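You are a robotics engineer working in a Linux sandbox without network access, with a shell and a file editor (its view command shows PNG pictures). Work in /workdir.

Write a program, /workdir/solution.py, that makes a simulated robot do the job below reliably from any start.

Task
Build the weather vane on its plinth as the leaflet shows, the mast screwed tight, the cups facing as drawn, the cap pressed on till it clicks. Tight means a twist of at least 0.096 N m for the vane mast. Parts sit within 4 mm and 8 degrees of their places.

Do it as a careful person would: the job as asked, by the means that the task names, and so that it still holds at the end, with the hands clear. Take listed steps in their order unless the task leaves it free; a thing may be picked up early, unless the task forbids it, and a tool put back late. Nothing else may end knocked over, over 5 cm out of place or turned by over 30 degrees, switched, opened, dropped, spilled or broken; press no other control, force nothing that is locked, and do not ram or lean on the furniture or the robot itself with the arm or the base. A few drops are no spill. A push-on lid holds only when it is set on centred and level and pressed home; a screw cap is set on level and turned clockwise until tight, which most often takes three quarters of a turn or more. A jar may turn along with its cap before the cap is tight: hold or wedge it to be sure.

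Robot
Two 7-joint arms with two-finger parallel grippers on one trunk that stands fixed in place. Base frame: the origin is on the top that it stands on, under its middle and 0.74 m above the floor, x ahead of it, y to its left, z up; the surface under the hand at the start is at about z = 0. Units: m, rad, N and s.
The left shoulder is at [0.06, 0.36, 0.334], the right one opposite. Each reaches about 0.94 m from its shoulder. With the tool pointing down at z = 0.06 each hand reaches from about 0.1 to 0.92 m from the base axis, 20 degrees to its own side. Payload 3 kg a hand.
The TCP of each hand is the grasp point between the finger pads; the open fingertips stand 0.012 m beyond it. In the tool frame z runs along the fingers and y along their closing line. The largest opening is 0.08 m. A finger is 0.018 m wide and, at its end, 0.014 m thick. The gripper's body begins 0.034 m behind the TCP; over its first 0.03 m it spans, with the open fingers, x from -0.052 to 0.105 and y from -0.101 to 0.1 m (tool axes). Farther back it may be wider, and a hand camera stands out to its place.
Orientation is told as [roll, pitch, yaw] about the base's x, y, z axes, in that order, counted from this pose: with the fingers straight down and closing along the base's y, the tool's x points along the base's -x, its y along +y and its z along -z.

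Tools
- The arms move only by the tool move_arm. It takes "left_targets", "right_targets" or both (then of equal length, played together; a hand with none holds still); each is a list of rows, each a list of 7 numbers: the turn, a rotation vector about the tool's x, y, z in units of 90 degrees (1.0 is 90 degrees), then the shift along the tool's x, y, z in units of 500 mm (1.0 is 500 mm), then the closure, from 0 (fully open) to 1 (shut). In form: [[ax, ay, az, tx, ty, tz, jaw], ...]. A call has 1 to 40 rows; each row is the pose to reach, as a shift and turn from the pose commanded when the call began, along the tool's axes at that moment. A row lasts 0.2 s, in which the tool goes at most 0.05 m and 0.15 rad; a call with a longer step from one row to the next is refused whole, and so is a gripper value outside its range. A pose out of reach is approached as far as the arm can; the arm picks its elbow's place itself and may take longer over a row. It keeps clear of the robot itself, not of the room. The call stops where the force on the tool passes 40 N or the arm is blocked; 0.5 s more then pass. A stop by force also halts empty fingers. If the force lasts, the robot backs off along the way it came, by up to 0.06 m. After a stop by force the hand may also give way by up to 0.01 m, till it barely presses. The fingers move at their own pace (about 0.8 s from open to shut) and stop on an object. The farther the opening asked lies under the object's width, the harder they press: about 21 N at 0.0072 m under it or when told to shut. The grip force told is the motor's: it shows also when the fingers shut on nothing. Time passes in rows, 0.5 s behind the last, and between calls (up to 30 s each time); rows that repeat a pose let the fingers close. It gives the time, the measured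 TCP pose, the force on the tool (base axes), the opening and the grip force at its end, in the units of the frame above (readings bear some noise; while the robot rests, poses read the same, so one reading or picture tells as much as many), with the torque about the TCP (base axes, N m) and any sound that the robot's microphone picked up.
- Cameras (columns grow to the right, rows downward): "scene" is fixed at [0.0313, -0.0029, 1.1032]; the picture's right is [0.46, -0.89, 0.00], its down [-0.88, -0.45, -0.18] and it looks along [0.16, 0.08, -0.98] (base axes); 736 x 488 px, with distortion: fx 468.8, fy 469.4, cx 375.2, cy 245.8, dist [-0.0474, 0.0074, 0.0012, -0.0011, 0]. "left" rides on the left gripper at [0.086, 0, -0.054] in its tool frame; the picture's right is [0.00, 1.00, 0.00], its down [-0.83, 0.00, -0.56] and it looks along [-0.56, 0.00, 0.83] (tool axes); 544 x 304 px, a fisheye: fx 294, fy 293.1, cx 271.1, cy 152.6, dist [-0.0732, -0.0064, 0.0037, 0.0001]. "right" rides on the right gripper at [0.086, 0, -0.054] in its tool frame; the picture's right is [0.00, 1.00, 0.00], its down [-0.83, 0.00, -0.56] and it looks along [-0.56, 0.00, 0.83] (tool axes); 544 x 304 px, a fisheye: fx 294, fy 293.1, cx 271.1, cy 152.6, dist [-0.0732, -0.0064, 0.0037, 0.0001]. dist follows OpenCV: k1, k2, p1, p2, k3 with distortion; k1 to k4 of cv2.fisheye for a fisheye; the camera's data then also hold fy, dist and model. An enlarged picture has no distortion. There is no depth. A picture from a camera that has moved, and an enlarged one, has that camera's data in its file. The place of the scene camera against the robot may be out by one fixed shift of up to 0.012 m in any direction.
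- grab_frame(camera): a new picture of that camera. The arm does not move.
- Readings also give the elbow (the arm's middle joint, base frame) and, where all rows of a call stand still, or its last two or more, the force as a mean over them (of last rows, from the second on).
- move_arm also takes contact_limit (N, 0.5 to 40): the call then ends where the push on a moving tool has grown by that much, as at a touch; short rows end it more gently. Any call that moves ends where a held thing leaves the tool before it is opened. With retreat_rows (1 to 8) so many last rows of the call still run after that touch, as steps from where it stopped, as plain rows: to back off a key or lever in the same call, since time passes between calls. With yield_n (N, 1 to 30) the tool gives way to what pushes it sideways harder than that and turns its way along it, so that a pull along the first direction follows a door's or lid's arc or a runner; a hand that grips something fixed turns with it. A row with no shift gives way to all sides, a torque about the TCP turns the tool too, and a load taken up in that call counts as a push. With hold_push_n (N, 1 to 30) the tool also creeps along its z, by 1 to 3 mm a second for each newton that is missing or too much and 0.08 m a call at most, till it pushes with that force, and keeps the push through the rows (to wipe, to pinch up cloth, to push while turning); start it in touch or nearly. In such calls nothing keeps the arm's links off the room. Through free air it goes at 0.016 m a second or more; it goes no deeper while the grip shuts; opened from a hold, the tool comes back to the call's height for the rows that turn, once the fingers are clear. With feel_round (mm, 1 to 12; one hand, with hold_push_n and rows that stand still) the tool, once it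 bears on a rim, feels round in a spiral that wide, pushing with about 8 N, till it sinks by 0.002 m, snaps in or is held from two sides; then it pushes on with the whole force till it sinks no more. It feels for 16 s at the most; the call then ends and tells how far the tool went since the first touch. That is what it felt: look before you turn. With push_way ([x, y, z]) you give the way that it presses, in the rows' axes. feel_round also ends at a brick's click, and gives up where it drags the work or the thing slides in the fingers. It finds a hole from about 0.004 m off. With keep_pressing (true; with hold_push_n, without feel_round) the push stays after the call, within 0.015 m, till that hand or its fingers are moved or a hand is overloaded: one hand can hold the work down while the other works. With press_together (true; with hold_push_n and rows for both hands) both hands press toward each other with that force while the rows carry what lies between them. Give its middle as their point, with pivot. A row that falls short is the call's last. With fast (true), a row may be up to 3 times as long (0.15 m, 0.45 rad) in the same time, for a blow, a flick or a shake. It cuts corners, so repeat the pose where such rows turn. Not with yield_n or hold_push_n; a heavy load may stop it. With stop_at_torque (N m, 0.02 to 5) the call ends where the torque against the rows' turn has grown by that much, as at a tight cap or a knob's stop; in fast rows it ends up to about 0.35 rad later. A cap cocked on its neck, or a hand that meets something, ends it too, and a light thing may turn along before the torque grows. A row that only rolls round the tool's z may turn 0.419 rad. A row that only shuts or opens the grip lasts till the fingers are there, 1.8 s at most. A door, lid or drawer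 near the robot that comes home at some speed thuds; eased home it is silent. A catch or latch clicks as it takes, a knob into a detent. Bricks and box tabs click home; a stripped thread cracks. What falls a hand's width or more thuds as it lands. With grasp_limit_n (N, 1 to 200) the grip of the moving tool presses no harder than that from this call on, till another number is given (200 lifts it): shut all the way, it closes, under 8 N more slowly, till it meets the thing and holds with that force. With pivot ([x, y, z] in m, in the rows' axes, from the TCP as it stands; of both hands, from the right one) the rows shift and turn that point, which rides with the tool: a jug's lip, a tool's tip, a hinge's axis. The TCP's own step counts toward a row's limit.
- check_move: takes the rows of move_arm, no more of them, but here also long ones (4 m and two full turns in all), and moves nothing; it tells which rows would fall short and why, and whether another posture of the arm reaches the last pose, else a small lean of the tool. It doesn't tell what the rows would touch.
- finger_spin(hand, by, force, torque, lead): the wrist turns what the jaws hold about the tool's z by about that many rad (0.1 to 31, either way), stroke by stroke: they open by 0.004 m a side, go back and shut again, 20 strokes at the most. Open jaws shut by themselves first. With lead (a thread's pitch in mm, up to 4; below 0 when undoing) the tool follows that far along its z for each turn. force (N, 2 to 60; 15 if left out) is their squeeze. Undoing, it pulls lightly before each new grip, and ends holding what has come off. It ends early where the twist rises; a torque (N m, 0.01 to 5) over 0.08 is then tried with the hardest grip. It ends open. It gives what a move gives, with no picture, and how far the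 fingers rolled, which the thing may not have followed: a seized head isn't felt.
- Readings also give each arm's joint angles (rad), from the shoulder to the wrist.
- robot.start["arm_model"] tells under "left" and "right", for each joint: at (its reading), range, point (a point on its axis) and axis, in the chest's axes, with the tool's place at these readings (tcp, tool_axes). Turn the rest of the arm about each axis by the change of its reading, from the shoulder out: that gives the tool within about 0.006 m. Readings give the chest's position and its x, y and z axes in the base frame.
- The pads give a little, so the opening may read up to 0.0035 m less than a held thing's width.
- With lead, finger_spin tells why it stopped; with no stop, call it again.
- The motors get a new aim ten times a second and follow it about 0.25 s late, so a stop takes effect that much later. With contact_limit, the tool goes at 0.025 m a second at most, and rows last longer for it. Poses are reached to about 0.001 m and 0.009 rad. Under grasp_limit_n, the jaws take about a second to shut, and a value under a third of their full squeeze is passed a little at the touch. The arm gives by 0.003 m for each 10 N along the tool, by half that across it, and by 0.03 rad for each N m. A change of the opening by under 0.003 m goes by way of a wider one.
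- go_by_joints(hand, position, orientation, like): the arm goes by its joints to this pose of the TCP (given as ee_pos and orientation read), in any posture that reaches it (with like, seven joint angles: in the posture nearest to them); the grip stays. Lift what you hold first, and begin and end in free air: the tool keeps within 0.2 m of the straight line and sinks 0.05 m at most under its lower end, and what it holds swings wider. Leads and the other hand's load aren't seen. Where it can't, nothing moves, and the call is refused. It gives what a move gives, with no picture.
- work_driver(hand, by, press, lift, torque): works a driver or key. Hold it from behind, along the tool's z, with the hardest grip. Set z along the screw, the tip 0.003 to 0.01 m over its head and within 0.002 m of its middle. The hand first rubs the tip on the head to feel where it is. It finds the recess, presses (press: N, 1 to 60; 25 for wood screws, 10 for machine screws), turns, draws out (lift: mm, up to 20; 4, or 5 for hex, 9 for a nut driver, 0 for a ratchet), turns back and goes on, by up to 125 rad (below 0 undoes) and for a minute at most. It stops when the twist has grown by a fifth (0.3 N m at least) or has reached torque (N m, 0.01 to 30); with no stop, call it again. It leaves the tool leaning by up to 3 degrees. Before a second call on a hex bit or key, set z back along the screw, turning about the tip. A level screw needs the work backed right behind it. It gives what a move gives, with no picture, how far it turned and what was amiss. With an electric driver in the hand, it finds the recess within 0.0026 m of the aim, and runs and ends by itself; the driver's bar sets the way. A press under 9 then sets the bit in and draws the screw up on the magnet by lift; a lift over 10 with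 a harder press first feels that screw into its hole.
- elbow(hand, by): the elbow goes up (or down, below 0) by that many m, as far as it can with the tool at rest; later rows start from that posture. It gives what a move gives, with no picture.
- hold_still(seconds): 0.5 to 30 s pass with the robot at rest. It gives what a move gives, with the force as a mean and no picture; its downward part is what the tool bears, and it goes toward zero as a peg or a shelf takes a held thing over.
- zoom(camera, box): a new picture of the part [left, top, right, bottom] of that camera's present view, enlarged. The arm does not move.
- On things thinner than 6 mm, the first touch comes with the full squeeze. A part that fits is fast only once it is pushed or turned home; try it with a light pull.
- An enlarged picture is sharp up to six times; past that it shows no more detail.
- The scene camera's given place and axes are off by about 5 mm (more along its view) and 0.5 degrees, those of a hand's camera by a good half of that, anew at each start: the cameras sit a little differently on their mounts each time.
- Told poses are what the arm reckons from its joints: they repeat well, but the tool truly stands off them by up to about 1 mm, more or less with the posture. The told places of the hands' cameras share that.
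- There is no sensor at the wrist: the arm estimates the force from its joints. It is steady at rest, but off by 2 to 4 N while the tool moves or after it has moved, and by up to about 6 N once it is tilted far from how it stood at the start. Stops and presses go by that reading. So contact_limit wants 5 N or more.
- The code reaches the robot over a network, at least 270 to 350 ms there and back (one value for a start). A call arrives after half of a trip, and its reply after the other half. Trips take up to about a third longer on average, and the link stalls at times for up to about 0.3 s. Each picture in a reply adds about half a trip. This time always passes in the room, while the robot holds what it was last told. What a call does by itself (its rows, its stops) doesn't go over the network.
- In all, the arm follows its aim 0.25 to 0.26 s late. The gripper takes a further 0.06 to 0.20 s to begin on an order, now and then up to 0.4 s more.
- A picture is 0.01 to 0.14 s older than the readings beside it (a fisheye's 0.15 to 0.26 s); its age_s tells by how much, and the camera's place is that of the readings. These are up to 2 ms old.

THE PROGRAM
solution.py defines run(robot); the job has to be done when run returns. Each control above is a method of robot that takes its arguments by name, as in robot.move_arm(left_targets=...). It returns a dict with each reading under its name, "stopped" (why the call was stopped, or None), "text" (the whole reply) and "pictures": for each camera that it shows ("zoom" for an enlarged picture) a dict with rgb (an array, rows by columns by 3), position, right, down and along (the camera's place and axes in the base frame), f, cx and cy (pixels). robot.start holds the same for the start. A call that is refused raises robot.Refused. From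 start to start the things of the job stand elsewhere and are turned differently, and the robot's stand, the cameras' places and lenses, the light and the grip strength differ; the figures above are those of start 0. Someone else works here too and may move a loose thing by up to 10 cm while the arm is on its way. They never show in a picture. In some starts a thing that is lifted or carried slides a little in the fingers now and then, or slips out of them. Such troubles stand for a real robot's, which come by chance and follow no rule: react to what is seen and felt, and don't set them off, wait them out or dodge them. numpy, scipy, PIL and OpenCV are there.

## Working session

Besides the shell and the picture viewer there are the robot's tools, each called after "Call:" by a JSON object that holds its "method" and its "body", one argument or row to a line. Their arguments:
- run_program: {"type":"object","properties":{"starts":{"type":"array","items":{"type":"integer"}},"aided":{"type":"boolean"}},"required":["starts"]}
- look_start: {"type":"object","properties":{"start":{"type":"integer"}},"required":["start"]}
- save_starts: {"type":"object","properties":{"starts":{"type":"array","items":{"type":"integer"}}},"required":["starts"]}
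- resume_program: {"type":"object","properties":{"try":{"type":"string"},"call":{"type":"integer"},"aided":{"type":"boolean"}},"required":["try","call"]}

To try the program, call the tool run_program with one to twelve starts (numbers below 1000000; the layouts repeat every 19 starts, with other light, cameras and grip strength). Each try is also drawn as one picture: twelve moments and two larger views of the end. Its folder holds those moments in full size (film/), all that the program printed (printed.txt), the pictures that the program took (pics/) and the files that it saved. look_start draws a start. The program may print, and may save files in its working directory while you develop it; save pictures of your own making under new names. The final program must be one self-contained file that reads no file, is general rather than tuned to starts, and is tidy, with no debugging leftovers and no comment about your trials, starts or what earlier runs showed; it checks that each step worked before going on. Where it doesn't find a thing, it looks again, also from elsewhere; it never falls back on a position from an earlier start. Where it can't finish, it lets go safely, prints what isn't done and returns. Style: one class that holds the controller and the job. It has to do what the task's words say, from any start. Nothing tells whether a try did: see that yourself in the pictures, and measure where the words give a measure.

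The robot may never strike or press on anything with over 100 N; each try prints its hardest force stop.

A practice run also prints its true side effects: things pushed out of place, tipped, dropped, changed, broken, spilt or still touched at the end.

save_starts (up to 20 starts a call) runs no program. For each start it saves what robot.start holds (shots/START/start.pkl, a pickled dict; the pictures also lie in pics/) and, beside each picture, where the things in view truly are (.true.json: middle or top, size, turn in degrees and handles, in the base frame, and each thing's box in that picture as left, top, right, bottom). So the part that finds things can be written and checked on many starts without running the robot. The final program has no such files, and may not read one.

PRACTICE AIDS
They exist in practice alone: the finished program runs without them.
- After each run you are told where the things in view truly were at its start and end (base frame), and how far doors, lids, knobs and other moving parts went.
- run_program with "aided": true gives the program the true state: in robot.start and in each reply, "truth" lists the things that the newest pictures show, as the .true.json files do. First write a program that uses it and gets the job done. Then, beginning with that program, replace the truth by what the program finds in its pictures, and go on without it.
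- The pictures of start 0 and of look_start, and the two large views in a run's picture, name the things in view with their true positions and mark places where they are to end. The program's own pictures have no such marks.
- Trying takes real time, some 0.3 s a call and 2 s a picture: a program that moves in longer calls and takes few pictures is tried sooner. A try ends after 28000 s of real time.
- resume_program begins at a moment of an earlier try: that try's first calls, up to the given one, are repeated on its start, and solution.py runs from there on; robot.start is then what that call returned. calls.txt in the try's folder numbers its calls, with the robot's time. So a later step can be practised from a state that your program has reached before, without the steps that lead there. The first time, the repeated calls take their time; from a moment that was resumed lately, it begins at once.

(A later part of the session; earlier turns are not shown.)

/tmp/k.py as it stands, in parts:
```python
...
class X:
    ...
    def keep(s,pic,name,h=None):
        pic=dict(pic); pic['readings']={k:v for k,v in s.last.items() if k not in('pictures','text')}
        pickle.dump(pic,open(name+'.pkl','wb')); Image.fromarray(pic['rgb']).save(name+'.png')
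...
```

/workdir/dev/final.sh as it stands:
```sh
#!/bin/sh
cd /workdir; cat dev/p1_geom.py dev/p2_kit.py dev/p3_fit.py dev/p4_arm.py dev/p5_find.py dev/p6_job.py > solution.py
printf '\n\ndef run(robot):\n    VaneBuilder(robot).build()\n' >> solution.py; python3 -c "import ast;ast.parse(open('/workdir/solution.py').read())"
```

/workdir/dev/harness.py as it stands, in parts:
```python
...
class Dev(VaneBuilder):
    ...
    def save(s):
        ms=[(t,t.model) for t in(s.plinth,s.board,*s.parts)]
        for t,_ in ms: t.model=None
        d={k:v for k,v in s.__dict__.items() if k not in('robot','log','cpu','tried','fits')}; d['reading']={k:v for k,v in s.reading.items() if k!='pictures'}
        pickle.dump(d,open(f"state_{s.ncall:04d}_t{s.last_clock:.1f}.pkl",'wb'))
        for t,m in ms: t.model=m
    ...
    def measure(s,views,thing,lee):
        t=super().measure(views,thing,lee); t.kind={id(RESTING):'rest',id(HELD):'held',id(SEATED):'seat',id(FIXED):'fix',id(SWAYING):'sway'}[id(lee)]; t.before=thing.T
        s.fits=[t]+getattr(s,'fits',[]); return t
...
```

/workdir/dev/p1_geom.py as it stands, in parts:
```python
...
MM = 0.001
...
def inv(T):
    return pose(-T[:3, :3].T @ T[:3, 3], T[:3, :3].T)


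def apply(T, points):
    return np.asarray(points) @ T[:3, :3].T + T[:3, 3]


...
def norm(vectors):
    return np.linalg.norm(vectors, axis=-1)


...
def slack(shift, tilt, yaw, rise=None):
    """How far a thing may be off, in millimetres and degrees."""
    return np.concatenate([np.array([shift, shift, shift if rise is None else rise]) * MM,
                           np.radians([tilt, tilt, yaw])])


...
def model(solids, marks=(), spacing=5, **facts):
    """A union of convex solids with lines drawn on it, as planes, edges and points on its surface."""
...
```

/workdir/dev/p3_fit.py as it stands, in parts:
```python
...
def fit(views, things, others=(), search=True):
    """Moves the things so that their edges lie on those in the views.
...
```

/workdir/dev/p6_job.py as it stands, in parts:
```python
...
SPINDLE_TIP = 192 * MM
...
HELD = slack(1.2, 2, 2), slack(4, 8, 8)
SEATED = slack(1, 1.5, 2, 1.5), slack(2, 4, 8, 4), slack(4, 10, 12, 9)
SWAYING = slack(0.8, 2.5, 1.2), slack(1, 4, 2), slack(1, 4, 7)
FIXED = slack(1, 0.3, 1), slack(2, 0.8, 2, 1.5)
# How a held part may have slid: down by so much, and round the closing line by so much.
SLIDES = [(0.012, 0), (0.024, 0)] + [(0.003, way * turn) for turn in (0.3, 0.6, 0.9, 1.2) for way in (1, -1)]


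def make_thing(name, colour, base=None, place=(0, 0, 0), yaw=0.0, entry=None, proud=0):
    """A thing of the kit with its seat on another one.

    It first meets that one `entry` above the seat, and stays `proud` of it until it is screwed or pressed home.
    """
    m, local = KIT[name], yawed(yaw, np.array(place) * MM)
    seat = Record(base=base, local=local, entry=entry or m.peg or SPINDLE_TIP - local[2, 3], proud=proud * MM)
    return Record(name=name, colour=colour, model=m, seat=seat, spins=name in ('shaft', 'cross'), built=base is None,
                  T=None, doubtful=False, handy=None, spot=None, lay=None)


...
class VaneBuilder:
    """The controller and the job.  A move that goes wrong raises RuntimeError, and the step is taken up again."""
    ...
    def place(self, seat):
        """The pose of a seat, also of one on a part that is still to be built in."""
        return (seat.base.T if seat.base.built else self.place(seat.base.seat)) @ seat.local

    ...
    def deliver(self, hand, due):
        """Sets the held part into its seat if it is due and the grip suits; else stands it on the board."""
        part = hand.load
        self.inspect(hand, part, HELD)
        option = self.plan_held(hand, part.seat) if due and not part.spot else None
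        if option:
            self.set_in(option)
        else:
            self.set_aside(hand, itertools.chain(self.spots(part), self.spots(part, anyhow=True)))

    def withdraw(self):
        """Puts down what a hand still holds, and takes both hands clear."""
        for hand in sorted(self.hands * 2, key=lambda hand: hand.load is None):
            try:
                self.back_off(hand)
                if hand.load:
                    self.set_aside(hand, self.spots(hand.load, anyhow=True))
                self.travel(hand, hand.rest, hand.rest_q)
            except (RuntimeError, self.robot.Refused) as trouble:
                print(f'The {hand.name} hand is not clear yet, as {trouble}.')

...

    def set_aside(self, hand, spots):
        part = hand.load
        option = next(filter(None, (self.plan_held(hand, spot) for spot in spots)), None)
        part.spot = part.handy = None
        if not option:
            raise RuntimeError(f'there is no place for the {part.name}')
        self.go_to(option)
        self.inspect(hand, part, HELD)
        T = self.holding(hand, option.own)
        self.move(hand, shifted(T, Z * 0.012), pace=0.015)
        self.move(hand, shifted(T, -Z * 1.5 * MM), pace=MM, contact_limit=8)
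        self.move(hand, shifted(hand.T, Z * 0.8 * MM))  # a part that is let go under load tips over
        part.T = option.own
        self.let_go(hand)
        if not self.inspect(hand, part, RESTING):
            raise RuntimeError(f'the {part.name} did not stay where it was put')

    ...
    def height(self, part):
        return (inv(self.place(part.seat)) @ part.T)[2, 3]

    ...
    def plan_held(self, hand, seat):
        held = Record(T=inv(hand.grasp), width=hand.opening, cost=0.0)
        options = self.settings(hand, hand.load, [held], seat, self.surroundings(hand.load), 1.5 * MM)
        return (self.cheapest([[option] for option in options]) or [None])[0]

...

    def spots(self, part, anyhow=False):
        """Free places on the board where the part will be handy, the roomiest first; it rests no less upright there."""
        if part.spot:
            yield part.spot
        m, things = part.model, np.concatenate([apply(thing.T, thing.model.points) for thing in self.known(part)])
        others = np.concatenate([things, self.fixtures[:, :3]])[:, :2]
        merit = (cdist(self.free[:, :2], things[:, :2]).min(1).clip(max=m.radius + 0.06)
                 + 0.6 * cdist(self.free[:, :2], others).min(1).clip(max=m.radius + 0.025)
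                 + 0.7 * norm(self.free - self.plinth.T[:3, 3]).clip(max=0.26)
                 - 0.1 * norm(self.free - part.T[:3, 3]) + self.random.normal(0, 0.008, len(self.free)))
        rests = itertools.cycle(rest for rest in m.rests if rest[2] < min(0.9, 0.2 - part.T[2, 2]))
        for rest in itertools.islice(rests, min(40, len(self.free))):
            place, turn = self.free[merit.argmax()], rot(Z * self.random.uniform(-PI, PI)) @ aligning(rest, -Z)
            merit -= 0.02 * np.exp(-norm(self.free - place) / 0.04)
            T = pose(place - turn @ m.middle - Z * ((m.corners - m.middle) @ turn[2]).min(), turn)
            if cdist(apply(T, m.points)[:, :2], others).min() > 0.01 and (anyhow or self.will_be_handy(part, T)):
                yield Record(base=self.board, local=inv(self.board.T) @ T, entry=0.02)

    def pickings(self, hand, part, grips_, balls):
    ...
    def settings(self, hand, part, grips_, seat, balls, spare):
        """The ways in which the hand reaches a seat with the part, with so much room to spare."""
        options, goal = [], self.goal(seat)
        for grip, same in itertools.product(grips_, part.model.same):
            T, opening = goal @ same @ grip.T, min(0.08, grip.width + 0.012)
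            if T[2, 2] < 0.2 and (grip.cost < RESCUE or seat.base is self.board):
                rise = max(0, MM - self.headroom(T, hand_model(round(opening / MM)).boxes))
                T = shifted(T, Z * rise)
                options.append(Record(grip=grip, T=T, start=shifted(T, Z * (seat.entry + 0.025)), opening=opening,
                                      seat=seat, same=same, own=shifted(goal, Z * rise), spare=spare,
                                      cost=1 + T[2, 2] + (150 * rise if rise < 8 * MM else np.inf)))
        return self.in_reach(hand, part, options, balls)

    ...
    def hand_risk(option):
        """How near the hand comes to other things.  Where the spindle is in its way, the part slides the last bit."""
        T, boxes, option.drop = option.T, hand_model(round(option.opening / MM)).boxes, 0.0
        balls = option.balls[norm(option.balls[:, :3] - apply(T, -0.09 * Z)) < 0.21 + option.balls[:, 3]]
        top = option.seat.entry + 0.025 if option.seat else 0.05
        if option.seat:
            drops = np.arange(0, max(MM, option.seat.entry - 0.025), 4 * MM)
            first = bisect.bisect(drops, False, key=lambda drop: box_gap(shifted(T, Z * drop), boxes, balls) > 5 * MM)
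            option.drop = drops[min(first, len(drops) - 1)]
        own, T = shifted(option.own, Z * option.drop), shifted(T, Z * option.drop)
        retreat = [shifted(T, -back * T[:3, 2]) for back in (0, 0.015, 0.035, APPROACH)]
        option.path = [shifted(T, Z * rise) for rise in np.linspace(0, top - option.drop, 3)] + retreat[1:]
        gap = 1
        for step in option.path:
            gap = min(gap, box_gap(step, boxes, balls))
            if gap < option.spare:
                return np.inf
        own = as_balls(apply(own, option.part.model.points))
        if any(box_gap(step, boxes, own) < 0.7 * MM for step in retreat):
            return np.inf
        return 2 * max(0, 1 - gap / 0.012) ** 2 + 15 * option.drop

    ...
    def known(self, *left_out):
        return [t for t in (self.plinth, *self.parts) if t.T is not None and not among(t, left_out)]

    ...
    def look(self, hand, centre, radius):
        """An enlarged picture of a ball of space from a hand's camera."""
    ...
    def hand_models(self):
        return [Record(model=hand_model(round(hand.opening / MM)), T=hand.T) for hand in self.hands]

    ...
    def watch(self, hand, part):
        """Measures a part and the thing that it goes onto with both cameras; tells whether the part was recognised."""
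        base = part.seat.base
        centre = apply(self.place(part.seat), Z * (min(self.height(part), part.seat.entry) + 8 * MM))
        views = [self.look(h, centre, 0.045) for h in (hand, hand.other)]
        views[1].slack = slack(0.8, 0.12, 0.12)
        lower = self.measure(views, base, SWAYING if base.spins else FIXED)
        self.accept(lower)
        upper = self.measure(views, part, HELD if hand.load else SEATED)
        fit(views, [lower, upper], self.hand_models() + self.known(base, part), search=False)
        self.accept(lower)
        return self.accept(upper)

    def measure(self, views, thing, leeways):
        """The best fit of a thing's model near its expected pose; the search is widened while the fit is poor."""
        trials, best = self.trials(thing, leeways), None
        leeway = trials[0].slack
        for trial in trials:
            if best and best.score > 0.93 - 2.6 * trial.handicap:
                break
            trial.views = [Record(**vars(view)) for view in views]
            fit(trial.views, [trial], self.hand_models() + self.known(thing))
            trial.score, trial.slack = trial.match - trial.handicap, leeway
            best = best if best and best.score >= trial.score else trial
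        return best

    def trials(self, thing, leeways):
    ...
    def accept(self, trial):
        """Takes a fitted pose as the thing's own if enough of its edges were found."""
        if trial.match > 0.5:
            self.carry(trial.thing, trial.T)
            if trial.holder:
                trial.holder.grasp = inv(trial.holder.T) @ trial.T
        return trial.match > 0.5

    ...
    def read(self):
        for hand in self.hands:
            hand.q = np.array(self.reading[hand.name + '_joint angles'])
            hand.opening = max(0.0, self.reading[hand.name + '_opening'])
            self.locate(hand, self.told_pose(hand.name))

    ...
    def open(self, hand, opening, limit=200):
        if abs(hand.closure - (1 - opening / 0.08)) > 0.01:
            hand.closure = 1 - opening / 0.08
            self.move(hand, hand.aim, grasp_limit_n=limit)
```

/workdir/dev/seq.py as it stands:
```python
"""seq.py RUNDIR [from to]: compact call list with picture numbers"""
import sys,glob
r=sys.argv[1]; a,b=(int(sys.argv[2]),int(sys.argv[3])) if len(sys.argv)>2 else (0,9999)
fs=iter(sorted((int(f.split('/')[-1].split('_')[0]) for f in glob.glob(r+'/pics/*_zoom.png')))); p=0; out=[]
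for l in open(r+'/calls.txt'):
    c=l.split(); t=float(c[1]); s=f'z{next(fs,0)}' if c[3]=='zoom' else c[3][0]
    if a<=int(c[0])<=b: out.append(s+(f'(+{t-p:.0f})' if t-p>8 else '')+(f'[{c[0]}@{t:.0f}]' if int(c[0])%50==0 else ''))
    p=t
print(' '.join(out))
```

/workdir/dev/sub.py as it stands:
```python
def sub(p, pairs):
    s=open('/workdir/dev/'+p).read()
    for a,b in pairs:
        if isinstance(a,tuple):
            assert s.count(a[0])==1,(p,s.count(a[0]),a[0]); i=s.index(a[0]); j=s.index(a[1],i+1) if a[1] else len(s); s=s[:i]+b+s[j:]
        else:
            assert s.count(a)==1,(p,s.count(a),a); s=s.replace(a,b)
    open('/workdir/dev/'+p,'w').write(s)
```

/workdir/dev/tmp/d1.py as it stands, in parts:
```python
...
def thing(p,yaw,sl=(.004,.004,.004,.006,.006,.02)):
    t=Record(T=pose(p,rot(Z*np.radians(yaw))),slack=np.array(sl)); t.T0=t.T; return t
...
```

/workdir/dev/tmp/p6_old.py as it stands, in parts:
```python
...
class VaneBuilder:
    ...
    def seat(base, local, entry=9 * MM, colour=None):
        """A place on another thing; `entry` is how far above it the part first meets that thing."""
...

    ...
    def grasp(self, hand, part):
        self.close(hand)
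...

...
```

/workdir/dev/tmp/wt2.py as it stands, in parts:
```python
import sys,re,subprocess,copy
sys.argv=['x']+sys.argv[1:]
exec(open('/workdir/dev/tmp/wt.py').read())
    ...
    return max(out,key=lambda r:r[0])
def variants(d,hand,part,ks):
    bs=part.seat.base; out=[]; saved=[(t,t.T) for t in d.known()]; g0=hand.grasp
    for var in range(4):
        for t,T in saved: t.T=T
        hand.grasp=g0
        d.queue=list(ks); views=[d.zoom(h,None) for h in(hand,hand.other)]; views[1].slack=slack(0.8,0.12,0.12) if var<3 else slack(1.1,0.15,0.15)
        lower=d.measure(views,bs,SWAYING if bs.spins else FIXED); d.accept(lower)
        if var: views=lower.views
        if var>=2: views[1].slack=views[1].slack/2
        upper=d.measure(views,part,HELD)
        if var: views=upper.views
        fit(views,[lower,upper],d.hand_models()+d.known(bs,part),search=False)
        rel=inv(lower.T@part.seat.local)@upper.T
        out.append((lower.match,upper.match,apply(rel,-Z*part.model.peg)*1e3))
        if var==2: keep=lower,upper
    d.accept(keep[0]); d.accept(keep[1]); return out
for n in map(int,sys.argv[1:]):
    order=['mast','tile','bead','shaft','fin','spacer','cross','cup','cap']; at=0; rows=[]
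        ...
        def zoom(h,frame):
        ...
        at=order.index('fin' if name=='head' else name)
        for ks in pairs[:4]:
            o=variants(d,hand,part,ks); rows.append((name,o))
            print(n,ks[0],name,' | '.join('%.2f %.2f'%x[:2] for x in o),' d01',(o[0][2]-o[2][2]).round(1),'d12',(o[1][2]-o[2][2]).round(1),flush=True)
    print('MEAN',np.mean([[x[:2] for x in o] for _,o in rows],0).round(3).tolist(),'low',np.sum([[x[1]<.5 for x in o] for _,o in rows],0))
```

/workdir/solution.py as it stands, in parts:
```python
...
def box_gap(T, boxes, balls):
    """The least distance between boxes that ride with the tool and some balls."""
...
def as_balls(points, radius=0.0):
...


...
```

```bash
cd /workdir; python3 - <<'E'
s=open('/workdir/dev/tmp/wt2.py').read()
a=s.index('def variants'); b=s.index('for n in map')
s=s[:a]+'''def measure2(self, views, thing, leeways, anchors):
    trials, best = self.trials(thing, leeways), None
    leeway = trials[0].slack
    for trial in trials:
        if best and best.score > 0.93 - 2.6 * trial.handicap: break
        trial.views = [Record(**vars(view)) for view in views]
        an=[Record(**{**vars(a),'slack':a.slack/8}) for a in anchors]
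        fit(trial.views, [trial,*an], self.hand_models() + self.known(thing,*(a.thing for a in anchors)))
        trial.score, trial.slack = trial.match - trial.handicap, leeway
        best = best if best and best.score >= trial.score else trial
    return best
def variants(d,hand,part,ks):
    bs=part.seat.base; out=[]; saved=[(t,t.T) for t in d.known()]; g0=hand.grasp
    for var in range(4):
        for t,T in saved: t.T=T
        hand.grasp=g0
        d.queue=list(ks); views=[d.zoom(h,None) for h in(hand,hand.other)]; views[1].slack=slack(1,0.14,0.14)
        lower=d.measure(views,bs,SWAYING if bs.spins else FIXED); d.accept(lower)
        views=lower.views; s0=views[1].slack
        views[1].slack=s0/(2,6,1,2)[var]
        upper=d.measure(views,part,HELD) if var<2 else measure2(d,views,part,HELD,[lower])
        views=upper.views; views[1].slack=s0
        fit(views,[lower,upper],d.hand_models()+d.known(bs,part),search=False)
        rel=inv(lower.T@part.seat.local)@upper.T
        out.append((lower.match,upper.match,apply(rel,-Z*part.model.peg)*1e3))
        if var==2: keep=lower,upper
    d.accept(keep[0]); d.accept(keep[1]); return out
'''+s[b:]
open('/workdir/dev/tmp/wt2.py','w').write(s)
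E
(timeout 560 python3 dev/tmp/wt2.py 110 107 > /tmp/a.txt 2>&1 &) ; timeout 560 python3 dev/tmp/wt2.py 113 108 > /tmp/b.txt 2>&1; sleep 25; cat /tmp/a.txt /tmp/b.txt | grep MEAN; cat > /tmp/flt.py <<'E'
import sys,re
for l in sys.stdin:
    if '|' not in l: continue
    v=[float(x) for x in re.findall(r'\d\.\d\d',l.split('d01')[0])]
    s=[v[2*k]+v[2*k+1] for k in range(4)]
    if max(s)-min(s)>0.17 or max(s)<1.4: print(l.rstrip()[:125])
E
cat /tmp/a.txt /tmp/b.txt | python3 /tmp/flt.py
```

```text
MEAN [[0.826, 0.879], [0.892, 0.852], [0.837, 0.859], [0.865, 0.848]] low [0 0 0 0]
MEAN [[0.756, 0.87], [0.817, 0.859], [0.783, 0.878], [0.81, 0.871]] low [0 0 0 0]
MEAN [[0.826, 0.846], [0.872, 0.835], [0.857, 0.849], [0.871, 0.835]] low [0 0 0 0]
MEAN [[0.866, 0.879], [0.866, 0.873], [0.869, 0.87], [0.866, 0.849]] low [0 0 0 1]
110 184 tile 0.89 0.92 | 0.89 0.93 | 0.89 0.91 | 0.89 0.58  d01 [ 0. -0. -0.] d12 [ 0.4 -0.7 -0.2]
110 316 tile 0.82 0.92 | 0.83 0.90 | 0.84 0.59 | 0.84 0.59  d01 [-6.5 -0.4  0.6] d12 [-6.1  1.3  0.7]
110 379 shaft 0.33 0.88 | 0.86 0.70 | 0.30 0.88 | 0.85 0.70  d01 [ 0. -0.  0.] d12 [-0.1 -0.5  0.1]
110 382 shaft 0.13 0.84 | 1.00 0.87 | 0.00 0.85 | 0.00 0.86  d01 [-0.  -0.1  0. ] d12 [-0.2 -1.   0. ]
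110 385 shaft 0.00 0.87 | 1.00 0.90 | 0.17 0.89 | 1.00 0.89  d01 [ 0.1  0.  -0. ] d12 [-0.  -0.3  0. ]
110 527 cross 0.59 0.88 | 0.82 0.87 | 0.81 0.89 | 0.58 0.88  d01 [1.1 0.9 0.9] d12 [-0.2 -0.1 -0.2]
110 530 cross 0.76 0.93 | 0.75 0.63 | 0.79 0.94 | 0.78 0.93  d01 [-0.1 -0.1 -0. ] d12 [-0. -0.  0.]
110 533 cross 0.92 0.92 | 0.95 0.61 | 0.92 0.92 | 0.94 0.92  d01 [-0. -0.  0.] d12 [-0.  0.  0.]
110 536 cross 1.00 0.91 | 0.92 0.60 | 0.97 0.91 | 1.00 0.91  d01 [-0. -0.  0.] d12 [ 0.  0. -0.]
107 485 shaft 0.35 0.84 | 0.91 0.57 | 0.32 0.84 | 0.93 0.84  d01 [ 0.  0. -0.] d12 [-0.2  0.6 -0.1]
107 489 shaft 0.19 0.86 | 0.89 0.85 | 0.89 0.86 | 0.91 0.86  d01 [ 0.3 -1.5 -0.1] d12 [ 0.1  0.  -0.1]
107 492 shaft 0.26 0.88 | 0.84 0.87 | 0.25 0.88 | 0.82 0.88  d01 [-0.  0. -0.] d12 [-0.1  1.3 -0. ]
107 612 cross 0.73 0.89 | 0.81 0.89 | 0.94 0.90 | 0.73 0.89  d01 [ 0.  0. -0.] d12 [ 0.  0. -0.]
107 905 cap 0.59 0.71 | 0.63 0.71 | 0.48 0.83 | 0.61 0.69  d01 [-0.2 -0.   0.1] d12 [ 0.1  0.  -0.1]
107 908 cap 0.00 0.70 | 0.00 0.69 | 0.00 0.85 | 0.00 0.78  d01 [-0.1  0.   0.2] d12 [-0.  0.  0.]
107 911 cap 0.00 0.73 | 0.00 0.75 | 0.00 0.82 | 0.00 0.78  d01 [-0.1 -0.   0.2] d12 [ 0. -0. -0.]
107 914 cap 0.00 0.75 | 0.00 0.73 | 0.00 0.82 | 0.00 0.82  d01 [-0.4 -0.1  0.6] d12 [-0. -0. -0.]
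113 226 tile 0.94 0.70 | 0.94 0.96 | 0.94 0.96 | 0.94 0.96  d01 [ 0.2 -1.   0.1] d12 [0. 0. 0.]
113 304 shaft 0.22 0.87 | 0.93 0.72 | 0.92 0.79 | 0.93 0.71  d01 [ 0.2 -1.2  0.5] d12 [ 0.1 -0.3 -0. ]
113 307 shaft 0.34 0.88 | 0.96 0.63 | 0.90 0.67 | 0.93 0.67  d01 [ 0.5 -0.8 -0.3] d12 [ 0.3 -0.1 -0.4]
113 310 shaft 0.35 0.87 | 0.98 0.59 | 0.40 0.88 | 1.00 0.63  d01 [ 0.  -0.1 -0. ] d12 [-0.3  0.6  0. ]
113 314 shaft 0.33 0.88 | 1.00 0.61 | 0.34 0.89 | 0.97 0.70  d01 [ 0. -0. -0.] d12 [-0.3  0.7  0. ]
113 695 fin 0.86 0.84 | 0.85 0.78 | 0.96 0.89 | 0.85 0.80  d01 [-0.6  0.3  0.1] d12 [-1.8  0.4  0.2]
113 964 cup 0.32 0.92 | 0.34 0.95 | 0.35 0.92 | 0.37 0.94  d01 [-0.1 -0.1  0.1] d12 [-0. -0. -0.]
113 985 cup 0.75 0.61 | 0.74 0.61 | 0.75 0.61 | 0.74 0.56  d01 [ 0.3 -0.  -0.2] d12 [ 0.1 -0.1 -0.1]
113 988 cup 0.65 0.59 | 0.64 0.57 | 0.66 0.58 | 0.64 0.58  d01 [0.3 0.  0.1] d12 [ 0.2 -0.  -0.1]
113 994 cup 0.57 0.59 | 0.63 0.58 | 0.92 0.63 | 0.61 0.58  d01 [-0.2  1.8  0.6] d12 [-0.   2.3  0.4]
108 180 tile 0.96 0.93 | 0.96 0.93 | 0.96 0.92 | 0.96 0.64  d01 [-0. -0.  0.] d12 [-0. -0.  0.]
108 189 tile 0.91 0.97 | 0.83 0.84 | 0.90 0.93 | 0.84 0.89  d01 [-0.2 -0.1  0.8] d12 [ 3.7 -0.9  1.7]
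108 212 tile 0.93 0.93 | 0.93 0.93 | 0.93 0.93 | 0.93 0.53  d01 [ 0.  -0.1 -0. ] d12 [0. 0. 0.]
108 270 tile 0.87 0.71 | 0.85 0.82 | 0.86 0.52 | 0.86 0.85  d01 [-5.8 -1.4  0.1] d12 [-6.1 -0.1  0.6]
108 274 tile 0.84 0.89 | 0.84 0.89 | 0.84 0.84 | 0.83 0.46  d01 [-0.3  1.6 -0.3] d12 [-0.4  1.7 -0.3]
108 440 spacer 0.60 0.80 | 0.76 0.80 | 0.79 0.79 | 0.78 0.81  d01 [-0.8 -0.4 -0.1] d12 [0.  0.1 0. ]
```

```bash
cd /workdir; python3 - <<'E'
from PIL import Image, ImageDraw
ns=[908,911,914,918,921,924,927,930,933,936,939,942,945,948,951,955]
W=Image.new('RGB',(8*240,4*240))
for i,n in enumerate(ns):
    for k in (0,1):
        im=Image.open(f'/workdir/runs/024_start107/pics/{n+k}_zoom.png').convert('RGB'); w,h=im.size
        im=im.crop((int(w*.28),int(h*.33),int(w*.72),int(h*.77)) if k==0 else (int(w*.33),int(h*.28),int(w*.77),int(h*.72))).resize((240,240),Image.LANCZOS); ImageDraw.Draw(im).text((3,3),str(n+k),fill=(255,255,0))
        W.paste(im,((i%8)*240,((i//8)*2+k)*240))
W.save('/tmp/m.png')
E
```

```text
(no output)
```

View /tmp/m.png

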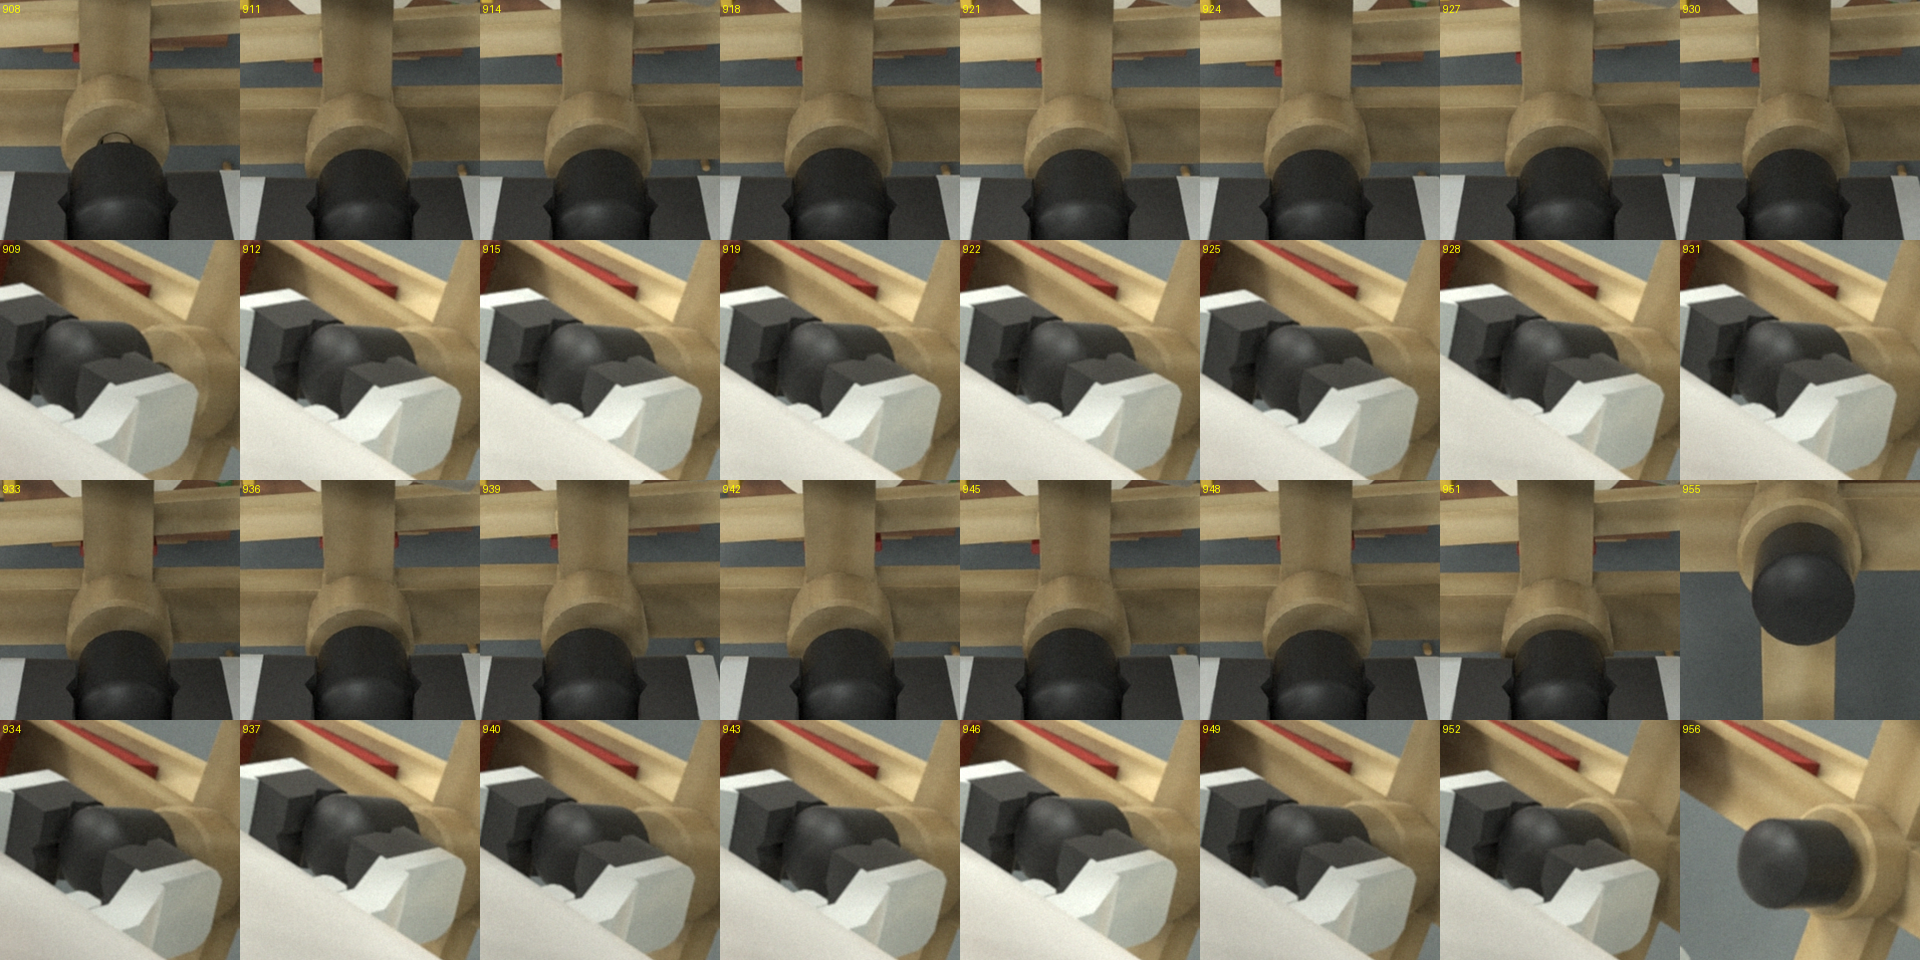

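```bash
cd /workdir; python3 - <<'E'
exec(open('/workdir/dev/sub.py').read())
sub('p6_job.py',[
("""FIXED = slack(1, 0.3, 1), slack(2, 0.8, 2, 1.5)
""","""FIXED = slack(1, 0.3, 1), slack(2, 0.8, 2, 1.5)
# How far the two hands' cameras may disagree.
PARALLAX = slack(1, 0.14, 0.14)
"""),
("""        \"\"\"Measures a part and the thing that it goes onto with both cameras; tells whether the part was recognised.\"\"\"
        base = part.seat.base
        centre = apply(self.place(part.seat), Z * (min(self.height(part), part.seat.entry) + 8 * MM))
        views = [self.look(h, centre, 0.045) for h in (hand, hand.other)]
        views[1].slack = slack(0.8, 0.12, 0.12)
        lower = self.measure(views, base, SWAYING if base.spins else FIXED)
        self.accept(lower)
        upper = self.measure(views, part, HELD if hand.load else SEATED)
        fit(views, [lower, upper], self.hand_models() + self.known(base, part), search=False)
        self.accept(lower)
        return self.accept(upper)
""","""        \"\"\"Measures a part and the thing that it goes onto with both cameras; tells whether the part was recognised.

        What is already built there serves first to bring the free hand's picture into line with the other one.
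        \"\"\"
        centre = apply(self.place(part.seat), Z * (min(self.height(part), part.seat.entry) + 8 * MM))
        views = [self.look(h, centre, 0.045) for h in (hand, hand.other)]
        marks = [other for other in self.known(part) if other.built and other.spins
                 and other.seat.base is part.seat.base and norm(other.T[:3, 3] - centre) < 0.05] + [part.seat.base]
        lower, outcomes = [], []
        for mark, firmness in zip(marks, (1, 4)):
            views[1].slack = PARALLAX / firmness
            lower.append(self.measure(views, mark, SWAYING if mark.spins else FIXED))
            if self.accept(lower[-1]):
                views = lower[-1].views
        for firmness in 2, 6:
            views[1].slack = PARALLAX / firmness
            upper = self.measure(views, part, HELD if hand.load else SEATED)
            upper.views[1].slack = PARALLAX
            outcomes.append([Record(**vars(trial)) for trial in lower] + [upper])
            fit(upper.views, outcomes[-1], self.hand_models() + self.known(part, *marks), search=False)
            if min(outcomes[-1][0].match, upper.match) > 0.85:
                break
        best = max(outcomes, key=lambda trials: sum(trial.match for trial in trials))
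        return [self.accept(trial) for trial in best][-1]
"""),
])
E
cat > dev/tmp/wt3.py <<'E'
import sys
args=sys.argv[1:]; sys.argv=['x']
src=open('/workdir/dev/tmp/wt2.py').read()
a=src.index('def variants'); b=src.index('for n in map')
new='''def variants(d,hand,part,ks):
    d.queue=list(ks); got=[]; acc=d.accept
    d.look=lambda h,*a: d.zoom(h,None)
    d.accept=lambda t: (got.append(t),acc(t))[1]
    c=time.process_time(); VaneBuilder.watch(d,hand,part); del d.accept; c=time.process_time()-c
    got=got[len(got)//2:]
    print(ks[0],part.name,' '.join(f'{t.thing.name} {t.match:.2f}' for t in got),(apply(inv(d.place(part.seat))@part.T,-Z*part.model.peg)/MM+Z*part.model.peg/MM).round(1),'cpu %.1f'%c)
    return [(got[0].match,got[-1].match,np.zeros(3))]*4
'''
tail=src[b:].replace('sys.argv[1:]','args').replace("pairs[:4]","pairs[:20 if name=='cap' else 4]")
tail=re.sub(r"            print\(n,ks\[0\].*\n","",tail) if 0 else '\n'.join(l for l in tail.split('\n') if not l.startswith('            print(n,ks[0]'))
exec(src[:a]+new+tail)
E
(timeout 560 python3 dev/tmp/wt3.py 110 107 > /tmp/a.txt 2>&1 &) ; timeout 560 python3 dev/tmp/wt3.py 113 108 > /tmp/b.txt 2>&1; sleep 15; cat /tmp/a.txt /tmp/b.txt | grep -E "MEAN|cap|Error|line" | cut -c1-100;  cat /tmp/a.txt /tmp/b.txt | grep -E "spacer|shaft" | head -30
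```

```text
110 788 ? cap 0.53
MEAN [[0.894, 0.878], [0.894, 0.878], [0.894, 0.878], [0.894, 0.878]] low [0 0 0 0]
905 cap cross 0.87 mast 0.75 cap 0.81 [-0.3  0.8 33.6] cpu 1.3
908 cap cross 0.88 mast 0.00 cap 0.76 [-2.9 -0.  12.6] cpu 1.1
911 cap cross 0.90 mast 0.00 cap 0.78 [-2.3  0.3  7.8] cpu 1.0
914 cap cross 0.91 mast 0.00 cap 0.77 [-2.3 -0.1  7.5] cpu 1.1
918 cap cross 0.91 mast 0.00 cap 0.79 [-2.7 -0.2  7.6] cpu 1.2
921 cap cross 0.91 mast 0.00 cap 0.80 [-2.9 -0.1  7.7] cpu 1.0
924 cap cross 0.91 mast 0.00 cap 0.82 [-1.8 -0.6  7.3] cpu 1.0
927 cap cross 0.93 mast 0.00 cap 0.76 [-3.3  0.6  7.4] cpu 1.2
930 cap cross 0.90 mast 0.00 cap 0.74 [-2.6 -1.2  7.6] cpu 1.3
933 cap cross 0.91 mast 0.00 cap 0.79 [-2.   0.4  7.3] cpu 1.1
936 cap cross 0.90 mast 0.00 cap 0.79 [-4.4  0.3  7.5] cpu 1.0
939 cap cross 0.91 mast 0.00 cap 0.79 [-1.9 -1.7  7.6] cpu 0.9
942 cap cross 0.89 mast 0.00 cap 0.78 [-2.5  1.2  7.4] cpu 1.1
945 cap cross 0.90 mast 0.00 cap 0.78 [-3.3 -1.5  7.5] cpu 1.0
948 cap cross 0.93 mast 0.00 cap 0.79 [-1.8 -0.7  6. ] cpu 1.1
951 cap cross 0.94 mast 0.00 cap 0.78 [-1.3 -0.5  1.2] cpu 1.1
MEAN [[0.886, 0.849], [0.886, 0.849], [0.886, 0.849], [0.886, 0.849]] low [0 0 0 0]
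1012 cap cross 0.88 mast 0.77 cap 0.68 [-0.3 -0.7 33.9] cpu 1.7
1015 cap cross 0.89 mast 0.84 cap 0.71 [-0.6 -1.3 14.1] cpu 1.4
1018 cap cross 0.91 mast 0.94 cap 0.69 [-0.2 -0.3  4.7] cpu 1.2
1021 cap cross 0.91 mast 0.96 cap 0.67 [-0.7 -1.7  0.4] cpu 1.1
MEAN [[0.877, 0.839], [0.877, 0.839], [0.877, 0.839], [0.877, 0.839]] low [0 0 0 0]
MEAN [[0.881, 0.883], [0.881, 0.883], [0.881, 0.883], [0.881, 0.883]] low [0 0 0 0]
379 shaft mast 0.86 shaft 0.70 [ -2.4   0.4 120.9] cpu 2.8
382 shaft mast 1.00 shaft 0.86 [-0.2 -0.5 99.6] cpu 0.7
385 shaft mast 1.00 shaft 0.89 [-1.4 -0.1 90.4] cpu 1.0
389 shaft mast 0.84 shaft 0.93 [-1.2 -0.4 50. ] cpu 0.8
495 spacer mast 0.83 spacer 0.85 [ 2.  -0.4 97.7] cpu 0.9
498 spacer mast 0.89 spacer 0.88 [ 0.4 -0.  78.3] cpu 0.4
501 spacer mast 0.95 spacer 0.91 [ 0.4 -0.4 72.2] cpu 0.3
505 spacer mast 0.93 spacer 0.90 [ 0.4 -0.2 69.7] cpu 0.3
485 shaft mast 0.91 shaft 0.57 [  0.2  -2.2 119.7] cpu 3.1
489 shaft mast 0.92 shaft 0.85 [  0.4   1.9 100.4] cpu 0.9
492 shaft mast 0.87 shaft 0.86 [ 0.9  0.2 91.6] cpu 1.0
495 shaft mast 0.50 shaft 0.92 [ 1.8 -0.8 51.1] cpu 1.1
544 head shaft 0.91 head 0.88 [ 3.3 -1.9 33.6] cpu 0.5
547 head shaft 0.83 head 0.85 [ 0.7 -0.4 14.5] cpu 0.8
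550 head shaft 0.91 head 0.92 [-0.3 -3.4 10.3] cpu 0.4
553 head shaft 0.86 head 0.93 [ 0.6 -0.2  4.3] cpu 0.4
575 spacer mast 0.86 spacer 0.85 [-1.5  0.2 96.1] cpu 0.4
578 spacer mast 0.83 spacer 0.83 [-0.1  0.8 79.5] cpu 0.9
581 spacer mast 0.89 spacer 0.84 [-0.1  0.7 72.8] cpu 0.8
584 spacer mast 0.68 spacer 0.88 [-0.4  0.2  3.1] cpu 0.9
304 shaft mast 0.93 shaft 0.72 [ -0.6  -1.  118.2] cpu 2.8
307 shaft mast 0.95 shaft 0.62 [-1.   0.9 98.4] cpu 3.1
310 shaft mast 0.97 shaft 0.60 [-0.2  1.3 93.8] cpu 2.5
314 shaft mast 0.98 shaft 0.61 [-0.9  1.3 93.4] cpu 2.6
397 head shaft 0.93 head 0.90 [-0.   0.1 34.7] cpu 0.4
400 head shaft 0.93 head 0.89 [-0.1  0.3 15.8] cpu 0.4
403 head shaft 0.90 head 0.93 [-1.8 -0.  10.6] cpu 0.5
406 head shaft 0.90 head 0.95 [0.6 0.1 2.6] cpu 0.3
507 fin shaft 1.00 fin 0.96 [-1.4 -2.2 35. ] cpu 0.6
510 fin shaft 0.96 fin 0.96 [-1.6 -0.5 15. ] cpu 0.3
```

```bash
cd /workdir; python3 - <<'E'
exec(open('/workdir/dev/sub.py').read())
sub('p6_job.py',[
("""            self.set_aside(hand, itertools.chain(self.spots(part), self.spots(part, anyhow=True)))
""","""            self.set_aside(hand)
"""),
("""                    self.set_aside(hand, self.spots(hand.load, anyhow=True))
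""","""                    self.set_aside(hand)
"""),
("""    def set_aside(self, hand, spots):
        part = hand.load
        option = next(filter(None, (self.plan_held(hand, spot) for spot in spots)), None)
""","""    def set_aside(self, hand):
        \"\"\"Stands the held part where it will be handy, else on any free spot; at worst as it lay or as it hangs.\"\"\"
        part = hand.load
        spots = itertools.chain(self.spots(part), self.spots(part, anyhow=True),
                                self.spots(part, anyhow=True, makeshifts=[-part.lay[2, :3], hand.grasp[2, :3]]))
        option = next(filter(None, (self.plan_held(hand, spot) for spot in spots)), None)
"""),
("""    def spots(self, part, anyhow=False):
        \"\"\"Free places on the board where the part will be handy, the roomiest first; it rests no less upright there.\"\"\"
""","""    def spots(self, part, anyhow=False, makeshifts=()):
        \"\"\"Free places on the board where the part will be handy, the roomiest first.

        It rests no less upright there than now, unless makeshifts are given: directions of it that are to point down.
        \"\"\"
"""),
("""        rests = itertools.cycle(rest for rest in m.rests if rest[2] < min(0.9, 0.2 - part.T[2, 2]))
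        for rest in itertools.islice(rests, min(40, len(self.free))):
""","""        rests = makeshifts or [rest for rest in m.rests if rest[2] < min(0.9, 0.2 - part.T[2, 2])]
        for rest in itertools.islice(itertools.cycle(rests), min(40, len(self.free))):
"""),
("""                yield Record(base=self.board, local=inv(self.board.T) @ T, entry=0.02)
""","""                yield Record(base=self.board, local=inv(self.board.T) @ T, entry=0.02, rough=bool(makeshifts))
"""),
("""    seat = Record(base=base, local=local, entry=entry or m.peg or SPINDLE_TIP - local[2, 3], proud=proud * MM)
""","""    seat = Record(base=base, local=local, entry=entry or m.peg or SPINDLE_TIP - local[2, 3], proud=proud * MM,
                  rough=False)
"""),
("""(150 * rise if rise < 8 * MM else np.inf)))
""","""(150 * rise if rise < 8 * MM or seat.rough else np.inf)))
"""),
("""        own = as_balls(apply(own, option.part.model.points))
        if any(box_gap(step, boxes, own) < 0.7 * MM for step in retreat):
""","""        own, rough = as_balls(apply(own, option.part.model.points)), option.seat and option.seat.rough
        if not rough and any(box_gap(step, boxes, own) < 0.7 * MM for step in retreat):
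"""),
])
E
for d in runs/*/; do n=$(grep -c "slipped" $d/printed.txt 2>/dev/null); if [ "${n:-0}" -gt 0 ]; then echo "$(basename $d) inj=$(grep -c 'class Inj\|def inject\|INJ' $d/solution.py) $(grep -o 'the [a-z]* slipped' $d/printed.txt | awk '{print $2}' | tr '\n' ' ') -> $(grep -E 'built|Stopped' $d/printed.txt | tail -1 | cut -c1-70)"; fi; done; ls -d runs/*/ | wc -l; cat dev/scat.py | head -30; cat dev/inj.py
```

```text
010_start3 inj=0  -> 
010_start9 inj=0  -> 
012_start3 inj=0 cross  -> Stopped, as the cap has not clicked home.
013_start1 inj=0 fin  -> Stopped, as it found no way there; nothing moved.
015_start2 inj=1 bead  -> Stopped, as a part is not to be seen.
015_start3 inj=1 tile tile tile tile head spacer  -> Stopped, as no part of it can be reached.
015_start8 inj=1 bead  -> Stopped, as a part is not to be seen.
015_start9 inj=1 tile bead head  -> Stopped, as there is no free way for the arm.
017_start30 inj=0 cross  -> The weather vane is built.
017_start31 inj=0 cup  -> Stopped, as a part is not to be seen.
017_start34 inj=0 fin  -> The weather vane is built.
018_start22 inj=1 tile  -> 
018_start27 inj=1 fin fin  -> 
020_start103 inj=0 cup  -> The weather vane is built.
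020_start105 inj=0 cup  -> The weather vane is built.
024_start107 inj=0 tile  -> The weather vane is built.
024_start108 inj=0 shaft cross cup cup cup  -> Stopped, as a part is not to be seen.
024_start112 inj=0 cup  -> Stopped, as there is no place for the cup.
024_start113 inj=0 fin fin  -> The weather vane is built.
73
    # ---- scatter test (practice only)
    def build(s):
        rnd=np.random.default_rng(int(abs(s.robot.start['left_ee_pos'][0])*1e4)); s.step_name='mast'
        s.survey(); by=lambda n:[p for p in s.parts if p.name==n]
        todo=[*rnd.choice(by('cup'),3,replace=False),*rnd.choice(by('tile'),2,replace=False),*by('fin'),*by('head'),*rnd.choice(by('bead')+by('spacer')+by('cap'),2,replace=False)]
        todo+=[by(rnd.choice(['shaft','cross','mast']))[0]]
        for part in todo:
            try:
                o=s.cheapest([[o] for h in s.hands for o in s.pickings(h,part,[g for g in part.model.grips if g.cost<3],s.surroundings(part))])[0]
                s.pick(o); h=o.hand
                for _ in range(30):
                    p=s.plinth.T[:3,3]+[rnd.uniform(-0.04,0.09),h.side*rnd.uniform(0.05,0.3),rnd.uniform(0.1,0.2)+0.12*(part.name=='mast')]
                    T=pose(p,rot(rnd.normal(0,[.15,.15,.6]))@h.T[:3,:3]); q,c=inverse(h.arm,T)
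                    if np.isfinite(c[0]) and s.gaps(h,q,s.hand_boxes(h),s.surroundings(part))[0]>0.02: break
                s.travel(h,T,q[0]); s.note('## drop',part.colour,part.name,(part.T[:3,3]/MM).round())
                h.load=None; s.open(h,min(0.08,h.opening+0.012)); part.T=None
            except (RuntimeError,s.robot.Refused,TypeError) as e:
                s.note('!!',e)
                for h in s.hands: s.back_off(h); h.load=None
        sets=[]
        for k in range(4):
            s.truth=(); vs=s.overview(k==0)
            sets.append(dict(views=[(v.T,v.f,v.centre,cv2.imencode('.png',v.rgb)[1]) for v in vs],hands=[(h.T,h.opening) for h in s.hands],truth=s.truth))
        pickle.dump(dict(sets=sets,plinth=s.plinth.T,board=s.board.T,parts=[(p.name,p.colour,p.T) for p in s.parts]),open('scatter.pkl','wb'))
        s.unsure=True; s.save()
    # ---- drop injection (practice only)
    P={'mast':0.0,'tile':0.35,'bead':0.35,'shaft':0.15,'fin':0.6,'head':0.6,'spacer':0.35,'cross':0.15,'cup':0.4,'cap':0.5}
    def deliver(s,hand,due):
        part=hand.load
        if not hasattr(s,'irnd'): s.irnd=np.random.default_rng(int(abs(s.robot.start['left_ee_pos'][0])*1e4)+SEED)
        if due and not part.spot and not getattr(part,'rolled',False):
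            part.rolled=True
            if s.irnd.random()<s.P[part.name]:
                s.inspect(hand,part,HELD); o=s.plan_held(hand,part.seat)
                if o:
                    s.make_room(o); route=s.route(hand,o.start_q,4)
                    if route:
                        way=np.vstack([hand.q,route]); f=s.irnd.uniform(0.1,1)*len(route); k=int(f)
                        q=way[k]+(f-k)*(way[k+1]-way[k])
                        s.follow(hand,[*route[:k],q],forward(hand.arm,q[None])[0][0])
                        s.note('## INJECT drop',part.colour,part.name,(part.T[:3,3]/MM).round())
                        s.open(hand,hand.opening+0.012); s.open(hand,0)
        super().deliver(hand,due)
    def take_step(s,step):
        try: super().take_step(step)
        except (RuntimeError,s.robot.Refused) as e:
            s.note('## STEP FAILED',step[0].name,e)
            if step[0].name not in('tile','fin','head','cup') or any(h.load for h in s.hands): raise
            lost=[p for p in step if not p.built]; s.parts=[p for p in s.parts if not any(p is l for l in lost)]
            step[:]=[p for p in step if p.built] or step
SEED=0
```

```bash
cd /workdir; for r in 017_start31 017_start30 017_start34 012_start3 013_start1; do echo "== $r"; grep -n -B4 "TROUBLE.*slipped" runs/$r/log.txt | cut -c1-190; done; grep -E "S (MISSING|white cup)" runs/017_start31/log.txt | tail -4 | cut -c1-150; for s in 103 105; do python3 dev/seq.py runs/020_start$s | grep -oE ".{90}z[0-9]+ z[0-9]+ z[0-9]+ z[0-9]+ z[0-9]+ z[0-9]+ g g z" | tail -2; done
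```

```text
== 017_start31
568-1038.4  == advance cup call 469 load ['cup', None] 
569-1038.4 #114 M cup held m0.38WWW [ 286.5 -284.3   98.4] y-32.7 t0.0 d0.0/0 
570-1038.4  option white cup left to cross w30 tilt15 cost0.3 drop0 at [239.  -8. 245.]
571-1040.7     471 go_b l [0.2816, -0.2816, 0.1078] [-0.002, -0.258, 2.569] F [2.2, 0.0, -1.8] op 0.0 20.1  dq 1.91  stopped (left hand): the held thing left the tool; the commanded pose is 
572:1040.7  !! TROUBLE the cup slipped out of the fingers
== 017_start30
483- 776.0     390 move r [0.3055, -0.0049, 0.2631] [-0.004, 0.349, 0.777] F [-1.7, 0.8, 1.2] op 0.0223 35.9   
484- 776.0 #092 M cross held m0.91 [305.2  -5.3 243.4] y-0.4 t0.3 d0.0/0 off [-0.3 -1.  28. ] | err [ 0.2 -0.3  0.4] true y0 t0
485- 776.0  M mast fix m0.92 [305.5  -4.9 139.9] y-0.5 t0.3 d0.2/0 | err [ 0.5  0.1 -0.1] true y-60 t0
486- 780.4     393 move r [0.3062, -0.0039, 0.2488] [-0.003, 0.347, 0.777] F [-1.9, -0.3, 3.6] op 0.0 28.1 {'contact_limit': 10}   stopped in row 12 (right hand): the force on the tool chang
487: 780.4  !! TROUBLE the cross slipped out of the fingers
== 017_start34
329- 554.6 #062 M fin rest m0.99 [359.9 314.6  44. ] y-89.9 t0.1 d1.0/0 | err [-0.1 -0.4  0. ] true y-90 t0
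330- 558.3     267 move l [0.3602, 0.3072, 0.0556] [-0.003, 0.349, -1.574] F [0.5, -0.4, 0.1] op 0.0215 0.1   
331- 559.7     268 move l [0.3601, 0.3071, 0.0555] [-0.003, 0.349, -1.574] F [0.2, 0.1, 0.2] op 0.0035 21.2   
332- 561.8     269 move l [0.3594, 0.3064, 0.1061] [-0.003, 0.349, -1.574] F [0.4, -0.6, 0.6] op 0.0 16.2   
333: 561.8  !! TROUBLE the fin slipped out of the fingers
== 012_start3
471- 819.6 #089 M cross rest m0.71W [ 405.4 -294.7   31.2] y44.9 t0.2 d1.8 | err [0.4 0.3 1.2] true y-45 t0
472- 822.6     414 move r [0.4063, -0.2943, 0.0439] [0.0, 0.348, -0.005] F [-0.2, -0.2, 1.1] op 0.0422 0.1   
473- 824.1     415 move r [0.4064, -0.2944, 0.044] [0.0, 0.346, -0.005] F [-0.1, 0.1, 1.2] op 0.0227 28.6   
474- 826.1     416 move r [0.4062, -0.2953, 0.0946] [0.0, 0.346, -0.005] F [0.4, -0.7, -0.5] op 0.0 21.6   
475: 826.1  !! TROUBLE the cross slipped out of the fingers
== 013_start1
370- 765.3 #064 M fin held m0.86 [359.8 213.2  91.9] y-90.0 t0.7 d1.1/1 | err [-0.2 -0.8 -2.1] true y-90 t0
371- 765.3  option blue fin left to shaft w3 tilt9 cost0.1 drop0 at [307. -21. 185.]
372- 768.6     299 go_b r [0.3598, -0.3803, 0.5206] [0.0, 0.248, 0.0] F [0.7, 0.8, -2.8] op 0.0343 0.0  dq 0.00 
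373- 771.1     300 go_b l [0.3451, 0.0318, 0.2641] [0.009, 0.217, -1.466] F [1.9, -0.4, -0.7] op 0.0 26.2  dq 0.02  stopped (left hand): the held thing left the tool; the commanded pose is n
374: 771.1  !! TROUBLE the fin slipped out of the fingers
2090.8     S MISSING white cup
2173.4     S MISSING white cup
2266.0     S MISSING white cup
2355.1     S MISSING white cup
 z475 z476 m z479 z480 m z482 z483 m m z486 z487 g m[450@895] g z491 m m m z495 g m g m g z501 z502 z503 z504 z505 z506 g g z
600@1166] z647 m z649 z650 m z652 z653 m z656 z657 m m z660 g g z663 m m m m m z669 g m g z673 z674 z675 z676 z677 z678 g g z
z686 g z688 g z690 m g g z695 m m m[650@1249] m m g m g z704 z705 z706 z707 z708 z709 g g z712 z713 z714 z715 z716 z717 g g z
```

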